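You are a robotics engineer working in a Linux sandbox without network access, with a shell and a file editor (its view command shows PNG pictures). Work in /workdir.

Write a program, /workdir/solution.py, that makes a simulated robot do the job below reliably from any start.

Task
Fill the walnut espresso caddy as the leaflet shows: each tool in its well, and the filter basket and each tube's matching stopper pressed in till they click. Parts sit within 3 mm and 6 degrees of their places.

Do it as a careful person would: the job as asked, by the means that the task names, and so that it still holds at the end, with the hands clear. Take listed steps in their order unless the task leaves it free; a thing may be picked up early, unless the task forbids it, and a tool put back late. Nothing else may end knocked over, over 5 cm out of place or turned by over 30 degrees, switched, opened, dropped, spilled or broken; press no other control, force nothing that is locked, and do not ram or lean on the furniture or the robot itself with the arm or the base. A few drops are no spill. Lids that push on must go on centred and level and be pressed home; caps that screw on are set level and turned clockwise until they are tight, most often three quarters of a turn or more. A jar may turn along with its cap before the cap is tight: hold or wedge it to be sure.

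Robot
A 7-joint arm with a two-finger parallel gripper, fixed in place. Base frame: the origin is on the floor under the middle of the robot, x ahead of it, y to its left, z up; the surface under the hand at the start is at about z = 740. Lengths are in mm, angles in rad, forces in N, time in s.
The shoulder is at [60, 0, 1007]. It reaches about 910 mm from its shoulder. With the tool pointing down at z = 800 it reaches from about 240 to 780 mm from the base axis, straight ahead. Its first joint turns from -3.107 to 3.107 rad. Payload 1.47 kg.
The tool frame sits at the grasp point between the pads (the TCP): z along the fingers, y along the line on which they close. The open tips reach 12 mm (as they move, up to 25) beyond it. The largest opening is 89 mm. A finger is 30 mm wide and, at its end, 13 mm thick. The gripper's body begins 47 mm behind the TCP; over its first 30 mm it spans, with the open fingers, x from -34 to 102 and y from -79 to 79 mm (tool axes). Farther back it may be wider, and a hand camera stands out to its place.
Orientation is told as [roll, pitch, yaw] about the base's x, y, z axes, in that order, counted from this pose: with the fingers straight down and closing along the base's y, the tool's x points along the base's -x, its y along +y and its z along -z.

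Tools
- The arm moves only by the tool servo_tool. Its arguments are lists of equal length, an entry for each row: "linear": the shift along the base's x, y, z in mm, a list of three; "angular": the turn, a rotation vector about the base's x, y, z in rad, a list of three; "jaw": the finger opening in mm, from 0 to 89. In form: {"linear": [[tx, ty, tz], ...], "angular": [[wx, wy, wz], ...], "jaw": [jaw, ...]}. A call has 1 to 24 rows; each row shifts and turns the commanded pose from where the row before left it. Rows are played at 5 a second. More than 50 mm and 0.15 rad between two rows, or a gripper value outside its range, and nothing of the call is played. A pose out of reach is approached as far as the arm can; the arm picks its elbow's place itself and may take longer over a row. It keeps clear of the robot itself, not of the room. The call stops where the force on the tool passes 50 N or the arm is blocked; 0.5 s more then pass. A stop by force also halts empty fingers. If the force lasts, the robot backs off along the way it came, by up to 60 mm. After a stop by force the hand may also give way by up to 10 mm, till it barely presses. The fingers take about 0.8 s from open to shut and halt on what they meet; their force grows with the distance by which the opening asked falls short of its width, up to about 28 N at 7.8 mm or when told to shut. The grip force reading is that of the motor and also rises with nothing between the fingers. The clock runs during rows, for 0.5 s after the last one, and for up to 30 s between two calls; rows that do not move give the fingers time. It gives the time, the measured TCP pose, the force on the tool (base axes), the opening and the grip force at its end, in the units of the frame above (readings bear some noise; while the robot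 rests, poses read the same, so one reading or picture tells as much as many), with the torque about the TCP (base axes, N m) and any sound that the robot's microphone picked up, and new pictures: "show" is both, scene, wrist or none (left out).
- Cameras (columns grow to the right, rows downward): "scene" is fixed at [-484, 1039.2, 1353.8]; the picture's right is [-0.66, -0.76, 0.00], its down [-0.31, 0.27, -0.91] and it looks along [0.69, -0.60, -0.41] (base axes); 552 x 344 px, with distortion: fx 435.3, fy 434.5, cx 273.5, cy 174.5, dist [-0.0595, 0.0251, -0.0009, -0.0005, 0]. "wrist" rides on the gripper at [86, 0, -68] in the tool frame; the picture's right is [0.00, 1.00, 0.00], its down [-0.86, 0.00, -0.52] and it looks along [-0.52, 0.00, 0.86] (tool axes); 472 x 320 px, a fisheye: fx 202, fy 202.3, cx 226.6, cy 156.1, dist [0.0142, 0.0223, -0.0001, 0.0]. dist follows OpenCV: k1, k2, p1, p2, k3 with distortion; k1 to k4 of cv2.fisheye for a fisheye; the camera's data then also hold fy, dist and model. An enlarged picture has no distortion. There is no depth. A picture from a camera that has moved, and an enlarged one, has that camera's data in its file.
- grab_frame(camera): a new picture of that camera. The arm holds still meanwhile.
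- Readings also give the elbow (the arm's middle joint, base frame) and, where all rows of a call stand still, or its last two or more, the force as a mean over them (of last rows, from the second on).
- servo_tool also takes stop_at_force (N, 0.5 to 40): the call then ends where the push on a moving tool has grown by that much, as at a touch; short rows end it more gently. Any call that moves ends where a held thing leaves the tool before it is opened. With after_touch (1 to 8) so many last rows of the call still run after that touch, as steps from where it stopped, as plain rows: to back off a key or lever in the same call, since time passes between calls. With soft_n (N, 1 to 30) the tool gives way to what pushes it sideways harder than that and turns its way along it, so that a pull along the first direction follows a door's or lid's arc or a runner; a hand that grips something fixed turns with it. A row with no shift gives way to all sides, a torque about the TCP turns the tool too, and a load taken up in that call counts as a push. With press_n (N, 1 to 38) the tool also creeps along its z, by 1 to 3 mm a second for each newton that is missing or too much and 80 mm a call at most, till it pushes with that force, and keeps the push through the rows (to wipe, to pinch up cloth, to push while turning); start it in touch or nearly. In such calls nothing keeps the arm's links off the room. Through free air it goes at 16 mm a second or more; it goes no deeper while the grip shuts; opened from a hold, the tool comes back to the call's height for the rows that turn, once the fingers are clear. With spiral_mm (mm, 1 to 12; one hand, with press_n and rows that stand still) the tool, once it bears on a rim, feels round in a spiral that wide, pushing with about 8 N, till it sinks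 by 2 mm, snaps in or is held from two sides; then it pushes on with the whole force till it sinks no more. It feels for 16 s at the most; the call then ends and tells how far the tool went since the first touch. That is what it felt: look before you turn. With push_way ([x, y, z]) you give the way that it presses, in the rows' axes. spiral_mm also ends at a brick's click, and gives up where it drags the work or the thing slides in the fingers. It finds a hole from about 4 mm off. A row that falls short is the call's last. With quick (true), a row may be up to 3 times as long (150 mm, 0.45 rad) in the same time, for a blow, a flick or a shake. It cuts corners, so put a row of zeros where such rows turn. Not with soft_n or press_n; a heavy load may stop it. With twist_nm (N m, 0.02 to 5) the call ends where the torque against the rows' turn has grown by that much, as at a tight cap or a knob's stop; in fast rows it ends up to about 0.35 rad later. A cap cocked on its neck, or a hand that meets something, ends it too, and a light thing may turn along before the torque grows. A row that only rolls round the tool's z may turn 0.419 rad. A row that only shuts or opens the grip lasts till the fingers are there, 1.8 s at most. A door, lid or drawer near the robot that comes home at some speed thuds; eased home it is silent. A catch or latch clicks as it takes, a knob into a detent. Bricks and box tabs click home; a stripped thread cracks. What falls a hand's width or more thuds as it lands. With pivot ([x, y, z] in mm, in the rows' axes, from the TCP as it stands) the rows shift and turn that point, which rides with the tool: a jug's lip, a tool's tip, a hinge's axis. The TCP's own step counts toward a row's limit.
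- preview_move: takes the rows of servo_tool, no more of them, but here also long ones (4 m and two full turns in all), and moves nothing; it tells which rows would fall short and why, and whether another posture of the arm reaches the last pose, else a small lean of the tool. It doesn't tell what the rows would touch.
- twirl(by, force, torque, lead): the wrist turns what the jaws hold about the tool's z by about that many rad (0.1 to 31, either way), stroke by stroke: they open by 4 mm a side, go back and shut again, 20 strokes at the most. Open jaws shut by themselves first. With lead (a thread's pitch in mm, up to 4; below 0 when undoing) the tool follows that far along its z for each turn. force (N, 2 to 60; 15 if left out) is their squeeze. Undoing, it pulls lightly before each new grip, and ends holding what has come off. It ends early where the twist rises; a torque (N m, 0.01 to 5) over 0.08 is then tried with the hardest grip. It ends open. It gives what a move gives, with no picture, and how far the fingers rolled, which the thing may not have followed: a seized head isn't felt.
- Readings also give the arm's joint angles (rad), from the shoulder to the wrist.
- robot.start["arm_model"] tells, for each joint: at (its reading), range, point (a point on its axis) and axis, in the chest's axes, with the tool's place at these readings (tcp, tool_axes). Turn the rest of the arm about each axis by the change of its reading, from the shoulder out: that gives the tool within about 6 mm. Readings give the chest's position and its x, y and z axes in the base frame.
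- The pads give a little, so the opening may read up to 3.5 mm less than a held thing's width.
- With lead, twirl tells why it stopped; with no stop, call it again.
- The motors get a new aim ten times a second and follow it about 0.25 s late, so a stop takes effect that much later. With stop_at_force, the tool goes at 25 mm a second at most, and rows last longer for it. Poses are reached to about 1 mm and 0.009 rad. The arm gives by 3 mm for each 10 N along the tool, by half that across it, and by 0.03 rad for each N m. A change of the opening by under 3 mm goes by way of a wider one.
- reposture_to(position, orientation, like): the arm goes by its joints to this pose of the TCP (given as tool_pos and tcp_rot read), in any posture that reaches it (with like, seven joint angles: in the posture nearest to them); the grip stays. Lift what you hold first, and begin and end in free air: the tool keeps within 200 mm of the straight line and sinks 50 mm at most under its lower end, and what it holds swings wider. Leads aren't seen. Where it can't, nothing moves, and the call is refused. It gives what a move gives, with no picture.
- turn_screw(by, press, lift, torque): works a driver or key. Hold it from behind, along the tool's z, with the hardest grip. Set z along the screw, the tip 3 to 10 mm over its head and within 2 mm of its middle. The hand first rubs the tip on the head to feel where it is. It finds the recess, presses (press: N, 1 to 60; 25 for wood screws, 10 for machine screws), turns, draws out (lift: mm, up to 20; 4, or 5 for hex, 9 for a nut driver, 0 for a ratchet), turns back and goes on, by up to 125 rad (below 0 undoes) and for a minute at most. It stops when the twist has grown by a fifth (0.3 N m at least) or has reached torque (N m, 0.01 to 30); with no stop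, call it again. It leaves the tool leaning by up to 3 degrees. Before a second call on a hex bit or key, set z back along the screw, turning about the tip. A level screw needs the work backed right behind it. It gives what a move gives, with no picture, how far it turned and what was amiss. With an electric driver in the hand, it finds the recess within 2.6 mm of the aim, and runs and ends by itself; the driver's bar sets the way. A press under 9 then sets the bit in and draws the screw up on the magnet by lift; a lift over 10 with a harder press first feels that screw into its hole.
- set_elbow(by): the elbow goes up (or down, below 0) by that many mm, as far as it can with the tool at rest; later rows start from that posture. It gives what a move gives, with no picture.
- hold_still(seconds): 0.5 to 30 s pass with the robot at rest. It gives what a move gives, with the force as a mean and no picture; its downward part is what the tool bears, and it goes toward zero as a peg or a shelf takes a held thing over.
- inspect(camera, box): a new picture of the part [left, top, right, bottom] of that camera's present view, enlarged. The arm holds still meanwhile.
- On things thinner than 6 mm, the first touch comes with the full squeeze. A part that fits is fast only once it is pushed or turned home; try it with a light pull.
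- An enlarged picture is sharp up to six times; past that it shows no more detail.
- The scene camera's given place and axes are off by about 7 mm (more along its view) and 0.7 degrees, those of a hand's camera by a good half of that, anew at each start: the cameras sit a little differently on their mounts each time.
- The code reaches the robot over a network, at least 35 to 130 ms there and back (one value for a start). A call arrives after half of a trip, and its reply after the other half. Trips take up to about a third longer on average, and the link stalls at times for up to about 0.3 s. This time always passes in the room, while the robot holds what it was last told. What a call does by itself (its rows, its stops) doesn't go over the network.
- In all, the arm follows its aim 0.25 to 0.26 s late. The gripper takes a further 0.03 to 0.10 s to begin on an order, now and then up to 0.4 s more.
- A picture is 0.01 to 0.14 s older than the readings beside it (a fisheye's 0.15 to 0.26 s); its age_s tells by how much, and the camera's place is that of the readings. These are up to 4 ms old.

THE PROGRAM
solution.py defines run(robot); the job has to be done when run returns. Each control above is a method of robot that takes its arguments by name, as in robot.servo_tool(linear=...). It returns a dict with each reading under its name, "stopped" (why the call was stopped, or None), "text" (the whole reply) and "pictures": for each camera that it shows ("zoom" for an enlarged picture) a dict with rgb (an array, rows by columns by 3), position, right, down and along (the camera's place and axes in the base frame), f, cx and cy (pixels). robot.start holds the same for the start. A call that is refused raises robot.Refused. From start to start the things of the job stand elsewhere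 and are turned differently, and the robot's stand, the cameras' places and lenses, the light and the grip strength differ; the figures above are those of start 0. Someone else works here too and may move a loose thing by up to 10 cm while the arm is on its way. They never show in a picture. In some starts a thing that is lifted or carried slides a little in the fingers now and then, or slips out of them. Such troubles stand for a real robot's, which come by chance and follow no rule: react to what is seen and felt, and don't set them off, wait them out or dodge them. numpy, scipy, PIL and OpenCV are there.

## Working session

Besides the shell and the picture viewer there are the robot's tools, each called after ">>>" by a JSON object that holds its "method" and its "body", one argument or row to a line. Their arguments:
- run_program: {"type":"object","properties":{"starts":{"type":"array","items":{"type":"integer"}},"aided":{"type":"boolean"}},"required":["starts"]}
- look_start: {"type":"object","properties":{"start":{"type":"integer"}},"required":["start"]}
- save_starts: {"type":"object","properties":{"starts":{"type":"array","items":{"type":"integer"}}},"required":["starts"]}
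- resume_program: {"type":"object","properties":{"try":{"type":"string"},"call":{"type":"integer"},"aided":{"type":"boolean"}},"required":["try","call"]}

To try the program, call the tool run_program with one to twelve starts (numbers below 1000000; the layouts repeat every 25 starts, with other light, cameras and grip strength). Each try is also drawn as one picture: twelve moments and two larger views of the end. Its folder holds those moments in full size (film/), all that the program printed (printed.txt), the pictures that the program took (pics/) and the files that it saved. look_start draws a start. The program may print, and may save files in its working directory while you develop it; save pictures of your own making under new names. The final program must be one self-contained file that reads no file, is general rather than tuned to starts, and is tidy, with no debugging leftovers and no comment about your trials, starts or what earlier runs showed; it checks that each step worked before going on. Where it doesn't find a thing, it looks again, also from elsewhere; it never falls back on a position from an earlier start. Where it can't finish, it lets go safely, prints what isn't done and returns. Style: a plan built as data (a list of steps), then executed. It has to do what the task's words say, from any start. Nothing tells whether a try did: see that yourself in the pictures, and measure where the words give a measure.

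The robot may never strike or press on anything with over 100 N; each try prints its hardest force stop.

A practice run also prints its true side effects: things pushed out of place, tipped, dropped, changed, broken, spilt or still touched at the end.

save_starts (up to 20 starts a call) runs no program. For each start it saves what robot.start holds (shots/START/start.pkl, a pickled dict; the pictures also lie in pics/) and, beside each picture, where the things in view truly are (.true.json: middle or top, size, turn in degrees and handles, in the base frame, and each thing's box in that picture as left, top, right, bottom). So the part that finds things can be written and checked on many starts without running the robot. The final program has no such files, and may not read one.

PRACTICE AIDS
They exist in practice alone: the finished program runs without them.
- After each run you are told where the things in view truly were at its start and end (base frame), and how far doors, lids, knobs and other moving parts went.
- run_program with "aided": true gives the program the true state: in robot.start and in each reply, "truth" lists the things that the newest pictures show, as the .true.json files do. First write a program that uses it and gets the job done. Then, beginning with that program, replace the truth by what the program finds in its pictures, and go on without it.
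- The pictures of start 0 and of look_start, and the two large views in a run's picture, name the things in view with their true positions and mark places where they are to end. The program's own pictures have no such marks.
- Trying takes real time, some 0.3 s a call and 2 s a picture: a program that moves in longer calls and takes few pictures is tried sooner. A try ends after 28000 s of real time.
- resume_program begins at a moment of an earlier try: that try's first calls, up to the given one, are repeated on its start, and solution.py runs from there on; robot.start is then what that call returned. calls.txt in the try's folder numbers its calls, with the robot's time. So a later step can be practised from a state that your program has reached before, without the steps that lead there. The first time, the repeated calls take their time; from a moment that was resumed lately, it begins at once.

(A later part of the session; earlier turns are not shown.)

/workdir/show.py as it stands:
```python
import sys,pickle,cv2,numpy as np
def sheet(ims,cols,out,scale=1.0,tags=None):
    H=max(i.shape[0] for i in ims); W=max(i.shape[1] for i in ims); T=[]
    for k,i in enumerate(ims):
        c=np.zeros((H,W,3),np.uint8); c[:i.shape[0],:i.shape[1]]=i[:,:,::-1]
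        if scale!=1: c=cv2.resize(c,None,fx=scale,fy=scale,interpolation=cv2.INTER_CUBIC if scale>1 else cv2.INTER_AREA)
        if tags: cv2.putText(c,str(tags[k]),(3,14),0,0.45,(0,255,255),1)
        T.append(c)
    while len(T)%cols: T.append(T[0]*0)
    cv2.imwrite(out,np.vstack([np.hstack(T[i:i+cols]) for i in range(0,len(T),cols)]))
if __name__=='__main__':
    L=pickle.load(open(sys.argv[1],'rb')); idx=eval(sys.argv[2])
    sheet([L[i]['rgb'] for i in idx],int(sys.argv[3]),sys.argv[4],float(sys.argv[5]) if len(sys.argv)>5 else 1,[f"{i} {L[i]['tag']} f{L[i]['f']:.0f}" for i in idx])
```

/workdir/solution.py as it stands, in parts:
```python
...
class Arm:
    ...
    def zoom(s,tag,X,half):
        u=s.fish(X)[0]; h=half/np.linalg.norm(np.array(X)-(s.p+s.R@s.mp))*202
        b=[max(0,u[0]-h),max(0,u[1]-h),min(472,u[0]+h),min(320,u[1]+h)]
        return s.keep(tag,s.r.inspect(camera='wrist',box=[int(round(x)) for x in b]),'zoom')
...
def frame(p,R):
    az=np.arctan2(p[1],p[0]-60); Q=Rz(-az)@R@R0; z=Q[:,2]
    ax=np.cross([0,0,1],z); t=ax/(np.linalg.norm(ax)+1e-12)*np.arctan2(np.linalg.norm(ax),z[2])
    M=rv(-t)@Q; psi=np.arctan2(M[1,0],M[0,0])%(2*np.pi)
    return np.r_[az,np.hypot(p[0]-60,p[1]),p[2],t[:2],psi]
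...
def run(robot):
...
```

View /workdir/v/a.png

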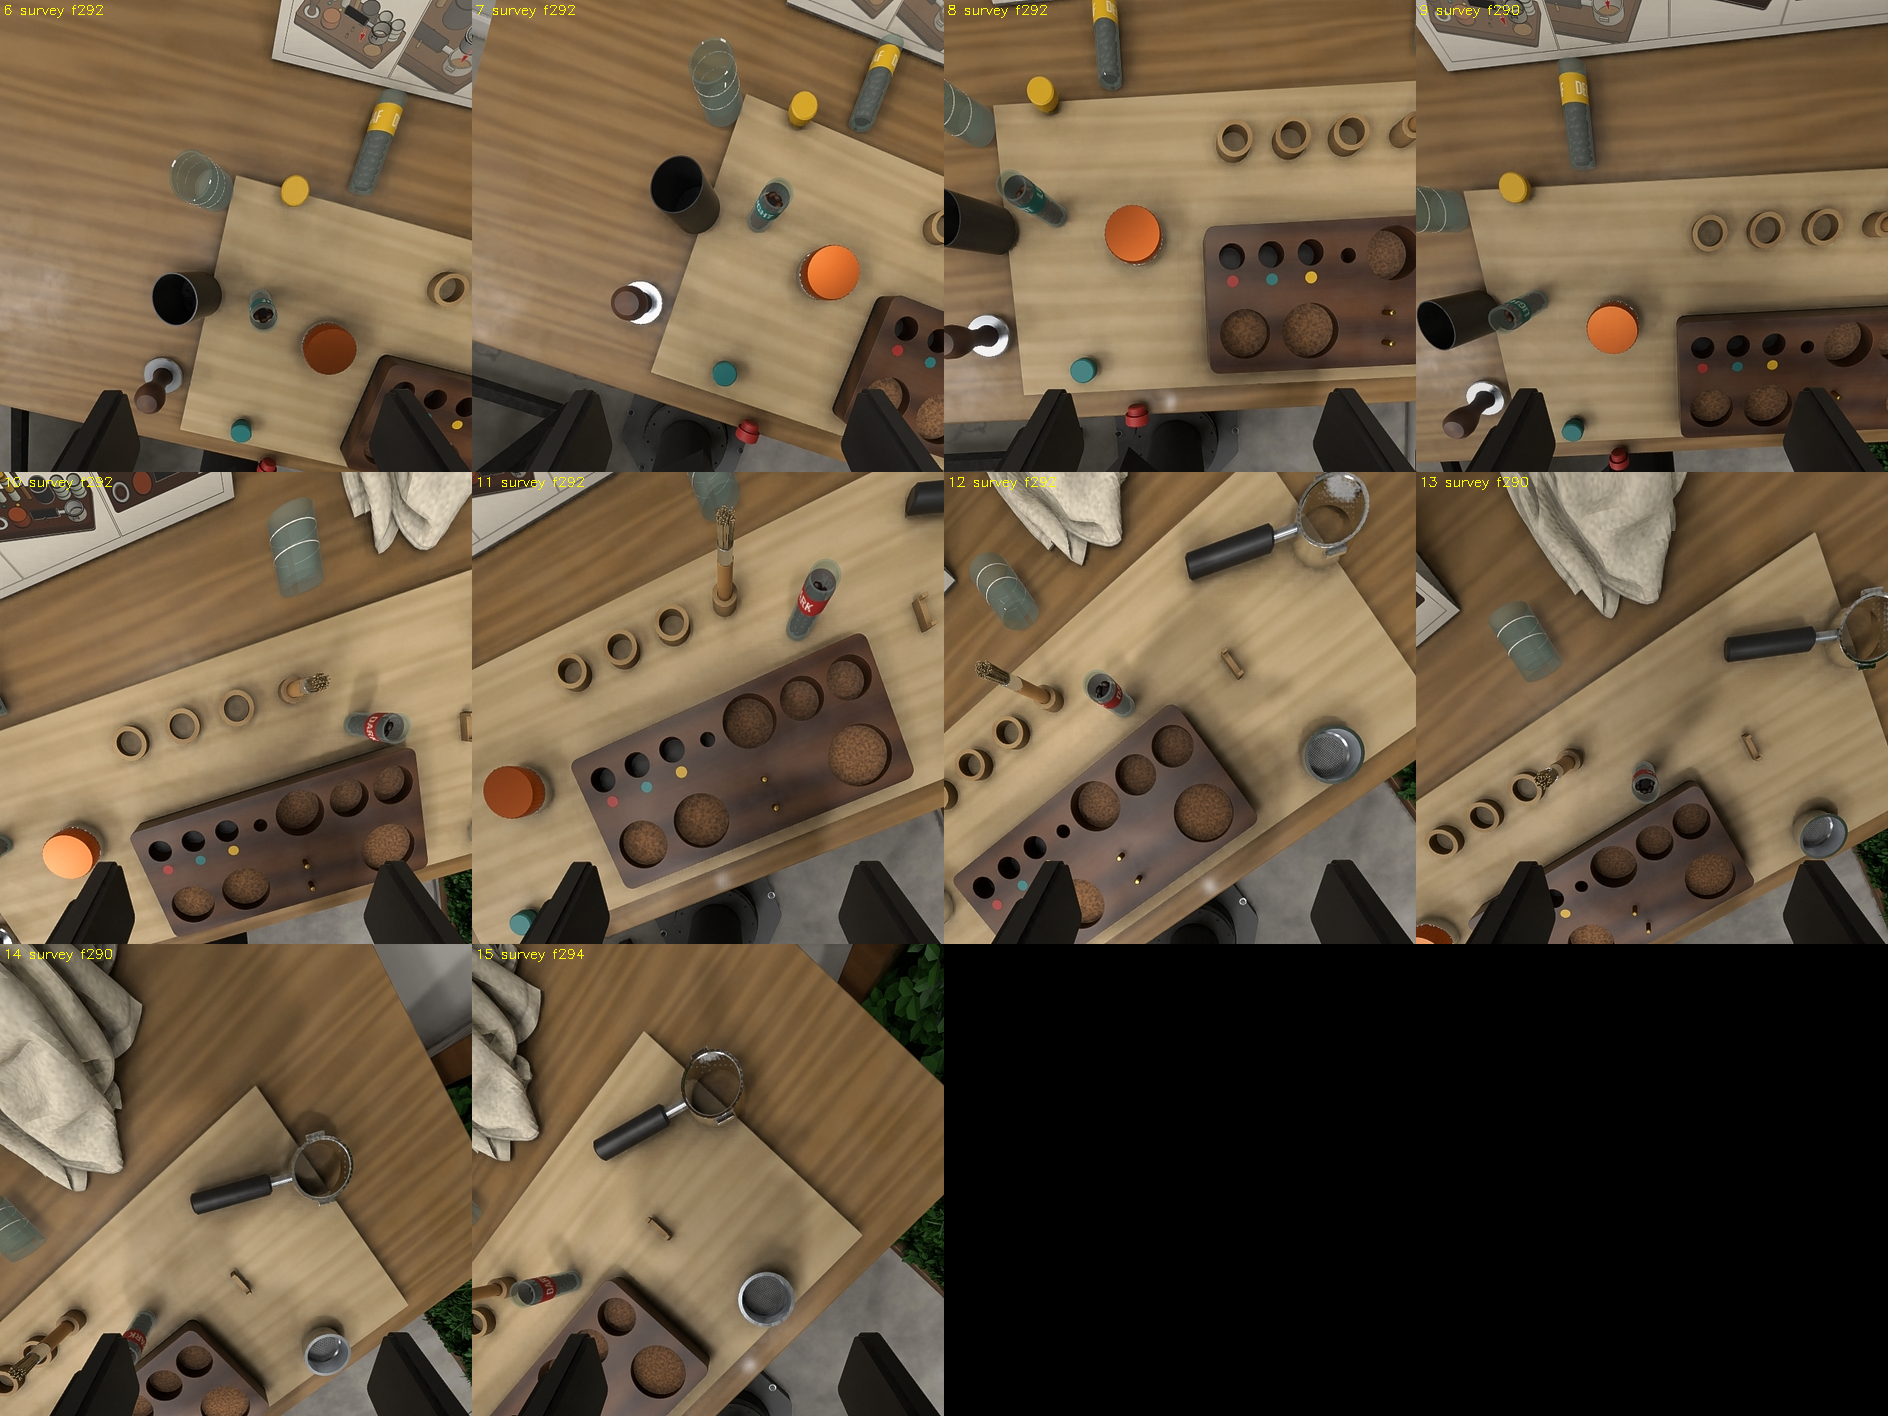

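View /workdir/v/b.png

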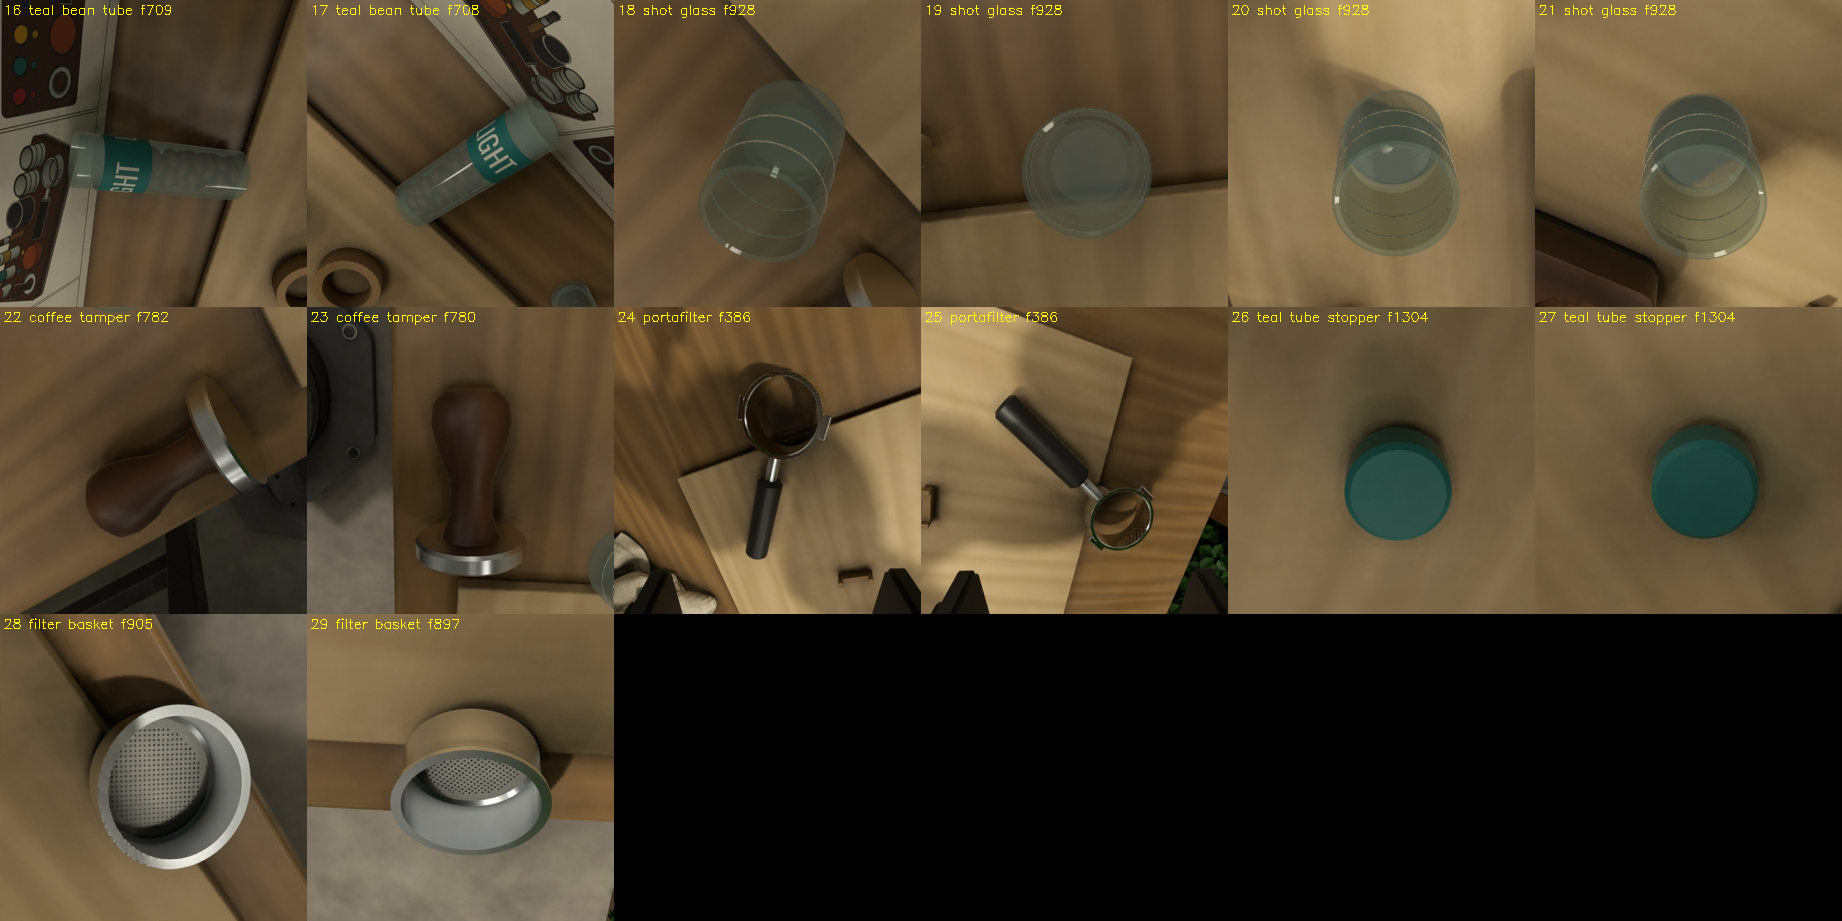

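```bash
cd /workdir; mkdir -p src
cat > src/a_base.py <<'E'
"""Fill the walnut espresso caddy as its leaflet shows.

The hand camera is calibrated on the caddy, the parts are found by their colours and outlines, and each step of
PLAN is then carried out: look closely, grip, check the grip, carry, seat by feel, and check the result.
Lengths are in mm, angles in rad, forces in N. Poses are 4 x 4 matrices in the base frame.
"""
from dataclasses import dataclass, field

import cv2
import numpy as np
from scipy.spatial.transform import Rotation

# ---------------------------------------------------------------------------------------------------- geometry

UP = np.array([0.0, 0.0, 1.0])


def unit(v):
    v = np.asarray(v, float)
    return v / (np.linalg.norm(v, axis=-1, keepdims=True) + 1e-12)


def pose(position=(0, 0, 0), turn=(0, 0, 0)):
    """A pose from a position and a rotation vector or matrix."""
    turn = np.asarray(turn, float)
    T = np.eye(4)
    T[:3, :3] = turn if turn.ndim == 2 else Rotation.from_rotvec(turn).as_matrix()
    T[:3, 3] = position
    return T


def inverse(T):
    return np.linalg.inv(T)


def apply(T, points):
    """The points, given in the frame T (or in each of a stack of frames), in the parent frame."""
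    points = np.asarray(points, float)
    if T.ndim == 2:
        return points @ T[:3, :3].T + T[:3, 3]
    return points @ T[:, :3, :3].swapaxes(1, 2) + T[:, None, :3, 3]


def shifted(T, by):
    moved = T.copy()
    moved[..., :3, 3] += by
    return moved


def turned(T, by, about):
    """T turned by a rotation vector about a point."""
    return pose(about, by) @ shifted(T, -np.asarray(about, float))


def rotation_between(a, b):
    """The shortest rotation vector that takes the direction a to b."""
    axis = np.cross(a, b)
    return unit(axis) * np.arctan2(np.linalg.norm(axis), np.dot(a, b))


def difference(A, B):
    """The shift and the rotation vector that lead from A to B."""
    return B[:3, 3] - A[:3, 3], Rotation.from_matrix(B[:3, :3] @ A[:3, :3].T).as_rotvec()


def angle(a, b):
    return float(np.arccos(np.clip(np.dot(unit(a), unit(b)), -1, 1)))


def ring(radius, height, count):
    t = (np.arange(count) + 0.5) * 2 * np.pi / count
    return np.c_[radius * np.cos(t), radius * np.sin(t), np.full(count, float(height))]


E
cat > src/c_view.py <<'E'
# ---------------------------------------------------------------------------------------------------- pictures

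class View:
    """An enlarged, undistorted picture of the hand camera, and the tool's pose and opening when it was taken."""

    def __init__(self, picture, tool, opening, camera):
        self.rgb = picture["rgb"].astype(np.float32)
        self.focal = picture["f"]
        self.centre = np.array([picture["cx"], picture["cy"]]) - 0.5
        self.size = np.array(self.rgb.shape[1::-1])
        self.tool, self.opening, self.camera = tool, opening, camera
        self.smooth = cv2.GaussianBlur(self.rgb, (0, 0), 0.9)
        self.free = self.free_of_hand()

    @property
    def pose(self):
        return self.tool @ self.camera.mount

    @property
    def eye(self):
        return self.pose[:3, 3]

    def project(self, points):
        T = self.pose
        local = (points - T[:3, 3]) @ T[:3, :3]
        return local[..., :2] / np.maximum(local[..., 2:], 1.0) * self.focal + self.centre

    def hull_mask(self, solids):
        """The pixels covered by convex solids, each given by its corner points."""
        mask = np.zeros(self.size[::-1], np.uint8)
        for corners in solids:
            hull = cv2.convexHull(np.clip(self.project(corners), -2e4, 2e4).astype(np.float32))
            cv2.fillConvexPoly(mask, np.round(hull).astype(np.int32), 1)
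        return mask > 0

    def free_of_hand(self):
        boxes = finger_boxes(self.opening) + HAND_BOXES[:3]
        return ~self.hull_mask([apply(self.tool, box_corners(box, 1.2)) for box in boxes])

    def sample(self, image, points, outside=0):
        """The image's values where the points (rows by columns by 3) appear."""
        at = self.project(points).astype(np.float32)
        return cv2.remap(image, at[..., 0], at[..., 1], cv2.INTER_LINEAR, borderValue=(outside,) * 4)

    def shows(self, points, margin=3):
        at = np.round(self.project(points)).astype(int)
        inside = ((at >= margin) & (at < self.size - margin)).all(-1)
        at = np.clip(at, 0, self.size - 1)
        return inside & self.free[at[..., 1], at[..., 0]]

    def edge_profiles(self, points, tangents, reach):
        """Looks across outline points for edges: the normals, the offsets tried and the edge strength at each."""
        rays = points - self.eye
        pixel = np.median(np.linalg.norm(rays, axis=1)) / self.focal
        step = max(0.5 * pixel, reach / 20)
        count = int(np.ceil(reach / step)) + 3
        offsets = np.arange(-count, count + 1) * step
        normals = unit(np.cross(rays, tangents))
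        across = points[:, None] + normals[:, None] * offsets[:, None]
        colour = sum(self.sample(self.smooth, across + k * step * tangents[:, None]) for k in (-4, -2, 0, 2, 4)) / 5
        change = colour[:, 4:] - colour[:, :-4]
        mean = (colour[:, 4:] + colour[:, :-4]) / 2 + 12
        shade = (change * unit(mean)).sum(-1)
        hue = np.maximum((change ** 2).sum(-1) - shade ** 2, 0)
        strength = np.sqrt(shade ** 2 + 9 * hue) / np.linalg.norm(mean, axis=-1)
        return normals, offsets[2:-2], strength * self.shows(across[:, 2:-2], 6), pixel


def edge_peaks(offsets, strength, count=4):
    """The offsets and weights of the strongest edges in each profile."""
    left, middle, right = strength[:, :-2], strength[:, 1:-1], strength[:, 2:]
    peaks = np.where((middle > left) & (middle >= right) & (left > 0) & (right > 0), middle, 0)
    exact = offsets[1:-1] + (offsets[1] - offsets[0]) * (right - left) / (2 * np.maximum(2 * middle - left - right, 1e-9))
    best = np.argsort(-peaks, axis=1)[:, :count]
    peaks = np.take_along_axis(peaks, best, 1)
    weight = peaks ** 2 / (peaks ** 2 + 0.06 ** 2) * np.sqrt(peaks / (peaks[:, :1] + 1e-9))
    return np.where(peaks > 0, np.take_along_axis(exact, best, 1), 0), weight


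def solve_edges(jacobian, offsets, weights, scale, blur, stiffness):
    """The step that brings most outline points onto an edge, and the share of each point that it explains."""
    step = np.zeros(jacobian.shape[1])
    for spread in blur * np.array([2, 2, 1.5, 1.5, 1, 1, 1, 1]):
        sigma = np.maximum(spread, 0.6 * scale)[:, None]
        match = weights * np.exp(-0.5 * ((offsets - (jacobian @ step)[:, None]) / sigma) ** 2)
        share = match / (match.sum(1, keepdims=True) + 0.25) / sigma ** 2
        normal = jacobian.T @ (jacobian * share.sum(1)[:, None]) + np.diag(stiffness)
        step = np.linalg.solve(normal, jacobian.T @ (share * offsets).sum(1))
    return step, match.max(1)


class Camera:
    """The hand camera: its lens, and its mount, which is refined by calibration."""

    def __init__(self, picture):
        self.lens = picture
        lean = np.arctan2(0.52, 0.854)
        axes = [[0, 1, 0], [-np.cos(lean), 0, -np.sin(lean)], [-np.sin(lean), 0, np.cos(lean)]]
        self.mount = pose((86, 0, -68), np.transpose(axes))
        self.white = np.ones(3, np.float32)

    def box(self, tool, target, radius):
        """The box of the fisheye picture that holds a ball about the target."""
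        local = apply(inverse(tool @ self.mount), target)
        off_axis = np.arctan2(np.hypot(*local[:2]), local[2])
        bent = off_axis * (1 + sum(k * off_axis ** (2 * i + 2) for i, k in enumerate(self.lens["dist"][:4])))
        middle = unit(local[:2]) * bent * self.lens["f"] + (self.lens["cx"], self.lens["cy"])
        half = max(np.arctan2(radius, np.linalg.norm(local)) * self.lens["f"], 36)
        size = np.array(self.lens["rgb"].shape[1::-1])
        middle = np.clip(middle, 20, size - 20)
        return [int(v) for v in np.r_[np.maximum(middle - half, 0), np.minimum(middle + half, size)]]


E
cat > src/b_model.py <<'E'
# ---------------------------------------------------------------------------------------------------- the hand

def mirrored(x, y, z):
    return [(x, y, z), (x, (-y[1], -y[0]), z)]


# Boxes (x range, y range, z range) in the tool frame: knuckles, body, plug, camera with its stalk, wrist.
HAND_BOXES = mirrored((-8, 8), (45, 81), (-92, -42)) + [
    ((-30, 30), (-48, 48), (-80, -47)), ((-38, 38), (-48, 48), (-150, -80)), ((-55, -30), (-18, 18), (-124, -80)),
    ((74, 104), (-16, 16), (-92, -58)), ((35, 80), (-8, 8), (-125, -80)), ((-48, 48), (-48, 48), (-290, -150))]


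def fingertip(opening):
    """How far the finger tips reach beyond the TCP."""
    return -30 + np.sqrt(55 ** 2 - (opening / 2 - 9) ** 2)


def finger_boxes(opening):
    half, tip = opening / 2, fingertip(opening)
    return (mirrored((-15.5, 15.5), (half, half + 7), (tip - 38, tip))
            + mirrored((-10, 10), (half + 7, half + 13), (tip - 38, tip - 4))
            + mirrored((-15.5, 15.5), (half + 1, half + 20), (tip - 52, tip - 36))
            + mirrored((-15.5, 15.5), (half + 1, half + 35), (tip - 70, tip - 48)))


def box_corners(box, margin=0.0):
    return np.array(np.meshgrid(*[(low - margin, high + margin) for low, high in box])).reshape(3, -1).T


# ---------------------------------------------------------------------------------------------------- the caddy

# The caddy's frame lies in the middle of its top face: x along it, y toward the row of tubes.
CADDY_HALF = (162, 76)
BOARD_TOP, TABLE_TOP = -30, -42
WELLS = {"red": (-135, 45, 13.1), "teal": (-95, 45, 13.1), "yellow": (-55, 45, 13.1), "brush": (-17, 40, 7.6),
         "cup": (29, 40, 27.2), "inner glass": (85, 40, 21.7), "outer glass": (134, 40, 21.7),
         "tamper": (-124, -35, 26.2), "leveller": (-56, -35, 29.2), "portafilter": (118, -35, 31.2)}
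DOTS = {(-135, 20): (165, 60, 60), (-95, 20): (70, 135, 130), (-55, 20): (215, 170, 70)}
DOT_RADIUS = 6
CADDY_HEIGHT = 782


def caddy_outline():
    """Points and tangents along the edges of the caddy's top face."""
    circles = list(WELLS.values()) + [(x, y, DOT_RADIUS) for x, y in DOTS]
    rims = [ring(r, 0, int(16 + r)) for _, _, r in circles]
    points = [rim + (x, y, 0) for rim, (x, y, _) in zip(rims, circles)]
    tangents = [unit(np.cross(UP, rim)) for rim in rims]
    for side in (-1, 1):
        for along, count in ((0, 40), (1, 20)):
            edge = np.zeros((count, 3))
            edge[:, along] = np.linspace(-1, 1, count) * (CADDY_HALF[along] - 15)
            edge[:, 1 - along] = side * CADDY_HALF[1 - along]
            points.append(edge)
            tangents.append(np.tile(np.eye(3)[along], (count, 1)))
    return np.vstack(points), np.vstack(tangents)


E
cat > src/d_caddy.py <<'E'
# ---------------------------------------------------------------------------------------------------- finding the caddy

def plane_grid(frame, half_x, half_y, pitch):
    x, y = np.meshgrid(np.arange(-half_x, half_x + 1, pitch), np.arange(-half_y, half_y + 1, pitch))
    return apply(frame, np.stack([x, y, 0 * x], -1))


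def spot_caddy(view):
    """The caddy's rough pose in a wide view, by matching a drawing of its top face, and the match's quality."""
    pitch, half = 4, np.add(CADDY_HALF, 12)
    drawing = np.full((2 * half[1] + pitch, 2 * half[0] + pitch, 3), (175, 145, 100), np.float32)
    middle = half + pitch // 2
    cv2.rectangle(drawing, tuple(middle - CADDY_HALF), tuple(middle + CADDY_HALF), (90, 62, 54), -1)
    for x, y, r in WELLS.values():
        cv2.circle(drawing, tuple(middle + (x, y)), round(r), (105, 70, 45) if r > 20 else (20, 20, 20), -1)
    for place, colour in DOTS.items():
        cv2.circle(drawing, tuple(middle + place), DOT_RADIUS, colour, -1)
    drawing = np.log(cv2.resize(drawing, None, fx=1 / pitch, fy=1 / pitch, interpolation=cv2.INTER_AREA) + 20)
    picture = np.log(view.smooth + 20)
    neutral = float(np.median(picture))
    picture[~view.free] = neutral
    best = (-1.0, None)
    for yaw in np.arange(0, 2 * np.pi, np.radians(3)):
        grid = plane_grid(pose((*view.eye[:2], CADDY_HEIGHT), UP * yaw), 640, 640, pitch)
        match = cv2.matchTemplate(view.sample(picture, grid, neutral), drawing, cv2.TM_CCOEFF_NORMED)
        _, quality, _, (column, row) = cv2.minMaxLoc(match)
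        if quality > best[0]:
            best = (quality, pose(grid[row + half[1] // pitch, column + half[0] // pitch], UP * yaw))
    return best[1], best[0]


def fit_caddy(views, caddy, reaches, calibrate=False, hidden=None):
    """Fits the caddy's edges, and with calibrate also the camera's mount. Gives the pose and the edges' support."""
    outline, directions = caddy_outline()
    camera, support = views[0].camera, 0.0
    for reach in reaches:
        rows = []
        for view in views:
            points, tangents = apply(caddy, outline), directions @ caddy[:3, :3].T
            keep = view.shows(points, 8)
            if hidden:
                keep &= ~hidden(view.eye, points)
            if keep.sum() < 20:
                continue
            points = points[keep]
            normals, offsets, strength, pixel = view.edge_profiles(points, tangents[keep], reach)
            axes = view.pose[:3, :3]
            jacobian = np.c_[normals, np.cross(points - caddy[:3, 3], normals)[:, 2],
                             -normals @ axes, -np.cross(points - view.eye, normals) @ axes]
            rows.append((jacobian, *edge_peaks(offsets, strength), np.full(len(points), pixel)))
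        if not rows:
            return caddy, 0.0
        free = 1.0 if calibrate else 1e12
        stiffness = np.r_[0.01, 0.01, free, 100, [0.1 * free] * 3, [1e4 * free] * 3]
        step, explained = solve_edges(*map(np.concatenate, zip(*rows)), reach / 5, stiffness)
        caddy = shifted(turned(caddy, UP * step[3], caddy[:3, 3]), step[:3])
        camera.mount = camera.mount @ pose(step[4:7], step[7:])
        support = float(explained.mean())
    return caddy, support


E
cat > build.py <<'E'
import glob,sys
src=''.join(open(f).read() for f in sorted(glob.glob('/workdir/src/*.py'))).rstrip()+'\n'
open('/workdir/sol.py','w').write(src)
if len(sys.argv)>1:
    extra=''.join(open(f).read() for f in sys.argv[1:] if f!='clean')
    open('/workdir/solution.py','w').write(src+extra)
E
cat > data.py <<'E'
import subprocess,sys; subprocess.run([sys.executable,'/workdir/build.py'])
import pickle,glob,time,os
from sol import *
from show import sheet
np.set_printoptions(suppress=True,linewidth=170,precision=2)
TR=pickle.load(open('/workdir/TR.pkl','rb'))
STARTS=[100,102,103,105,109,112,116,117,118,120,123,124]
def load(s,cal=True):
    L=pickle.load(open(glob.glob(f'/workdir/runs/009_start{s}/log.pkl')[0],'rb'))
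    cam=Camera(L[0]); V=[]
    if cal: cam.mount,caddy=pickle.load(open(f'/workdir/v/cal{s}.pkl','rb'))
    else: caddy=None
    for p in L[2:]:
        v=View(p,pose(p['p'],p['R']),p['jaw'],cam); v.tag=p['tag']; v.X=p.get('X'); V.append(v)
    return L,cam,V,caddy
def pinhole(p,cam,tool,f=130,n=472):
    u,v=np.meshgrid(np.arange(n),np.arange(n)); x=(u-n/2+.5)/f; y=(v-n*0.5+.5)/f; r=np.hypot(x,y)+1e-9; t=np.arctan(r); k=p['dist']
    td=t*(1+k[0]*t**2+k[1]*t**4+k[2]*t**6)
    im=cv2.remap(p['rgb'],(p['cx']+p['f']*td*x/r).astype('f4'),(p['cy']+p['fy']*td*y/r).astype('f4'),cv2.INTER_LINEAR,borderMode=cv2.BORDER_REPLICATE)
    return View(dict(rgb=im,f=f,cx=n/2,cy=n/2),tool,89,cam)
E
cat > t1.py <<'E'
from data import *
for s in range(25):
    d=pickle.load(open(f'shots/{s}/start.pkl','rb')); p=d['pictures']['wrist']; cam=Camera(p)
    v=pinhole(p,cam,pose(d['tool_pos'],np.diag([-1.,1,-1]))); t=time.time()
    C,q=spot_caddy(v); print(s,(C[:2,3]-TR[s]['C'][:2]).round(),round(np.degrees(np.arctan2(C[1,0],C[0,0])-TR[s]['yaw'])),round(q,2),end=' | ')
print(time.time()-t)
for s in STARTS:
    L,cam,V,_=load(s,False); m0=cam.mount.copy(); t=time.time()
    C=pose((*(TR[s%25]['C'][:2]+[3,-3]),782),UP*(TR[s%25]['yaw']+0.02))
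    C,sup=fit_caddy([v for v in V if v.tag in('cal','survey')],C,[12,8,5,3,2,1.5,1.5],True)
    m=cam.mount.copy()
    D=[np.r_[fit_caddy([v],C,[1.5,1.5])[0][:2,3]-C[:2,3]] for v in V if v.tag=='cal']
    print(s,C[:3,3]-TR[s%25]['C'],round(1000*(np.arctan2(C[1,0],C[0,0])-TR[s%25]['yaw']),1),round(sup,2),difference(m0,m)[0],difference(m0,m)[1]*1000,np.abs(D).max().round(2),round(time.time()-t,1))
    pickle.dump((m,C),open(f'v/cal{s}.pkl','wb'))
E
python3 t1.py
```

```text
0 [-2.  5.] 0 0.47 | 1 [-6. -6.] 0 0.68 | 2 [-5. -2.] 0 0.64 | 3 [-2. -0.] 0 0.64 | 4 [6. 3.] 6 0.52 | 5 [-1.  4.] 0 0.78 | 6 [ 496. -411.] 216 0.48 | 7 [-3. -5.] 0 0.64 | 8 [1. 0.] 0 0.69 | 9 [-3.  4.] 0 0.66 | 10 [-28.  13.] 3 0.56 | 11 [-1.  1.] 0 0.69 | 12 [-4.  4.] 0 0.6 | 13 [-6. -4.] 0 0.72 | 14 [0. 3.] 3 0.49 | 15 [-5. -1.] 0 0.69 | 16 [-6. -5.] -3 0.6 | 17 [1. 1.] 0 0.61 | 18 [-2.  5.] 0 0.69 | 19 [4. 2.] 0 0.68 | 20 [-1.  2.] 0 0.68 | 21 [-2. -1.] 0 0.73 | 22 [-28.  20.] 0 0.6 | 23 [ -9. -10.] 0 0.77 | 24 [ 2. -2.] 0 0.79 | 6.56441855430603
100 [ -0.48  -0.05 781.24] 0.6 0.78 [ 5.72 -1.74  0.11] [-0.25  0.69 -2.82] 0.2 1.9
102 [  0.1    0.08 780.55] 0.5 0.66 [ 3.22 -5.09 -1.28] [-5.08  2.    0.44] 0.15 1.9
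103 [ -0.25  -0.24 781.38] -0.1 0.79 [-2.63 -5.68  3.83] [-1.88  2.93  3.1 ] 0.2 1.9
105 [ -0.2   -0.04 781.15] -0.3 0.72 [-3.38 -0.71  5.16] [-4.92  6.37 -1.18] 0.26 1.8
109 [  0.37   0.39 780.9 ] 0.0 0.67 [4.55 2.08 2.87] [ 0.34  3.99 -1.47] 0.29 2.0
112 [ -0.05   0.14 781.35] 0.3 0.7 [ 2.2  -0.39 -1.25] [ 2.84 -0.2   5.87] 0.32 2.0
116 [ -0.02   0.33 781.09] -0.5 0.77 [ 2.16 -4.15  2.41] [-4.5   5.36  9.82] 0.29 1.7
117 [  0.12  -0.34 781.19] 0.5 0.7 [-3.62  0.97 12.28] [-0.37  0.42  3.06] 0.14 1.8
118 [  0.39  -0.09 781.68] 0.8 0.83 [-0.04  0.16 -1.28] [6.41 3.22 3.06] 0.14 1.9
120 [ -0.37  -0.26 781.19] 0.8 0.72 [ 3.52 -0.9   0.81] [  2.89   2.17 -10.57] 0.17 2.3
123 [ -0.33  -0.28 781.23] 0.3 0.72 [-4.68 -0.66 13.62] [6.56 0.73 0.46] 0.35 1.9
124 [ -0.1    0.06 781.4 ] -0.2 0.76 [-0.41  2.21 -2.45] [ 5.28  1.15 -1.71] 0.3 1.8
```

```bash
cd /workdir && ls -la . src v | head -120 && cat build.py
```

```text
.:
total 256
drwxr-xr-x  8 agent agent  4096 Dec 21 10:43 .
drwxr-xr-x 22 root  root   4096 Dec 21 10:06 ..
-rw-r--r--  1 agent agent 89740 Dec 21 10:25 TR.pkl
-rw-r--r--  1 agent agent   289 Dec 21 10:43 build.py
-rw-r--r--  1 agent agent  1100 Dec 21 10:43 data.py
-rw-r--r--  1 agent agent   963 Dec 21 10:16 e1.py
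-rw-r--r--  1 agent agent  1784 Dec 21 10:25 e2.py
-rw-r--r--  1 agent agent  1062 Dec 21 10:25 e2r.py
-rw-r--r--  1 agent agent  1087 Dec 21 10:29 e3.py
-rw-r--r--  1 agent agent  1506 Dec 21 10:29 e3r.py
-rw-r--r--  1 agent agent  1911 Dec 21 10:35 e4r.py
-rw-r--r--  1 agent agent   955 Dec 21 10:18 g1.py
-rw-r--r--  1 agent agent   583 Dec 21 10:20 g2.pkl
-rw-r--r--  1 agent agent  2577 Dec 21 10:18 g2.py
-rw-r--r--  1 agent agent  2566 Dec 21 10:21 g3.py
-rw-r--r--  1 agent agent  1006 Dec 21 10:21 g4.py
-rw-r--r--  1 agent agent  1279 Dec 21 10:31 g5.py
-rw-r--r--  1 agent agent   495 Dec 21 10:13 mont.py
drwxr-xr-x  2 agent agent  4096 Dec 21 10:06 pics
drwxr-xr-x 19 agent agent  4096 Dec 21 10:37 runs
drwxr-xr-x 27 agent agent  4096 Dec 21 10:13 shots
-rw-r--r--  1 agent agent   856 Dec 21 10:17 show.py
-rw-r--r--  1 agent agent 13904 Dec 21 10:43 sol.py
-rw-r--r--  1 agent agent  7187 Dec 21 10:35 solution.py
drwxr-xr-x  2 agent agent  4096 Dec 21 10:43 src
drwxr-xr-x  3 agent agent  4096 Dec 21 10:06 start0
-rw-r--r--  1 agent agent   977 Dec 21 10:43 t1.py
-rw-r--r--  1 agent agent   557 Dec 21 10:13 tr.py
-rw-r--r--  1 agent agent 27242 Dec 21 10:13 tr.txt
-rw-r--r--  1 agent agent  1062 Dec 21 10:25 tr2.py
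drwxr-xr-x  2 agent agent  4096 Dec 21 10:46 v
-rw-r--r--  1 agent agent  2405 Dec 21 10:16 xlib.py

src:
total 28
drwxr-xr-x 2 agent agent 4096 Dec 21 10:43 .
drwxr-xr-x 8 agent agent 4096 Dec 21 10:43 ..
-rw-r--r-- 1 agent agent 2257 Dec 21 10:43 a_base.py
-rw-r--r-- 1 agent agent 2713 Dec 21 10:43 b_model.py
-rw-r--r-- 1 agent agent 5706 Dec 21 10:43 c_view.py
-rw-r--r-- 1 agent agent 3230 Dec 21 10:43 d_caddy.py

v:
total 10764
drwxr-xr-x 2 agent agent    4096 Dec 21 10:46 .
drwxr-xr-x 8 agent agent    4096 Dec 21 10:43 ..
-rw-r--r-- 1 agent agent 3053852 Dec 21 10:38 a.png
-rw-r--r-- 1 agent agent 1371793 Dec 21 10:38 b.png
-rw-r--r-- 1 agent agent     440 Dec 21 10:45 cal100.pkl
-rw-r--r-- 1 agent agent     440 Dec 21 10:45 cal102.pkl
-rw-r--r-- 1 agent agent     440 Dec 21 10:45 cal103.pkl
-rw-r--r-- 1 agent agent     440 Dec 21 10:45 cal105.pkl
-rw-r--r-- 1 agent agent     440 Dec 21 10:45 cal109.pkl
-rw-r--r-- 1 agent agent     440 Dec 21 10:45 cal112.pkl
-rw-r--r-- 1 agent agent     440 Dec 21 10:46 cal116.pkl
-rw-r--r-- 1 agent agent     440 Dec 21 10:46 cal117.pkl
-rw-r--r-- 1 agent agent     440 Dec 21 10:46 cal118.pkl
-rw-r--r-- 1 agent agent     440 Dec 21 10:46 cal120.pkl
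-rw-r--r-- 1 agent agent     440 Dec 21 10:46 cal123.pkl
-rw-r--r-- 1 agent agent     440 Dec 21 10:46 cal124.pkl
-rw-r--r-- 1 agent agent 3668397 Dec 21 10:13 m_scene.png
-rw-r--r-- 1 agent agent 2866593 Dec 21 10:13 m_wrist.png
import glob,sys
src=''.join(open(f).read() for f in sorted(glob.glob('/workdir/src/*.py'))).rstrip()+'\n'
open('/workdir/sol.py','w').write(src)
if len(sys.argv)>1:
    extra=''.join(open(f).read() for f in sys.argv[1:] if f!='clean')
    open('/workdir/solution.py','w').write(src+extra)
```

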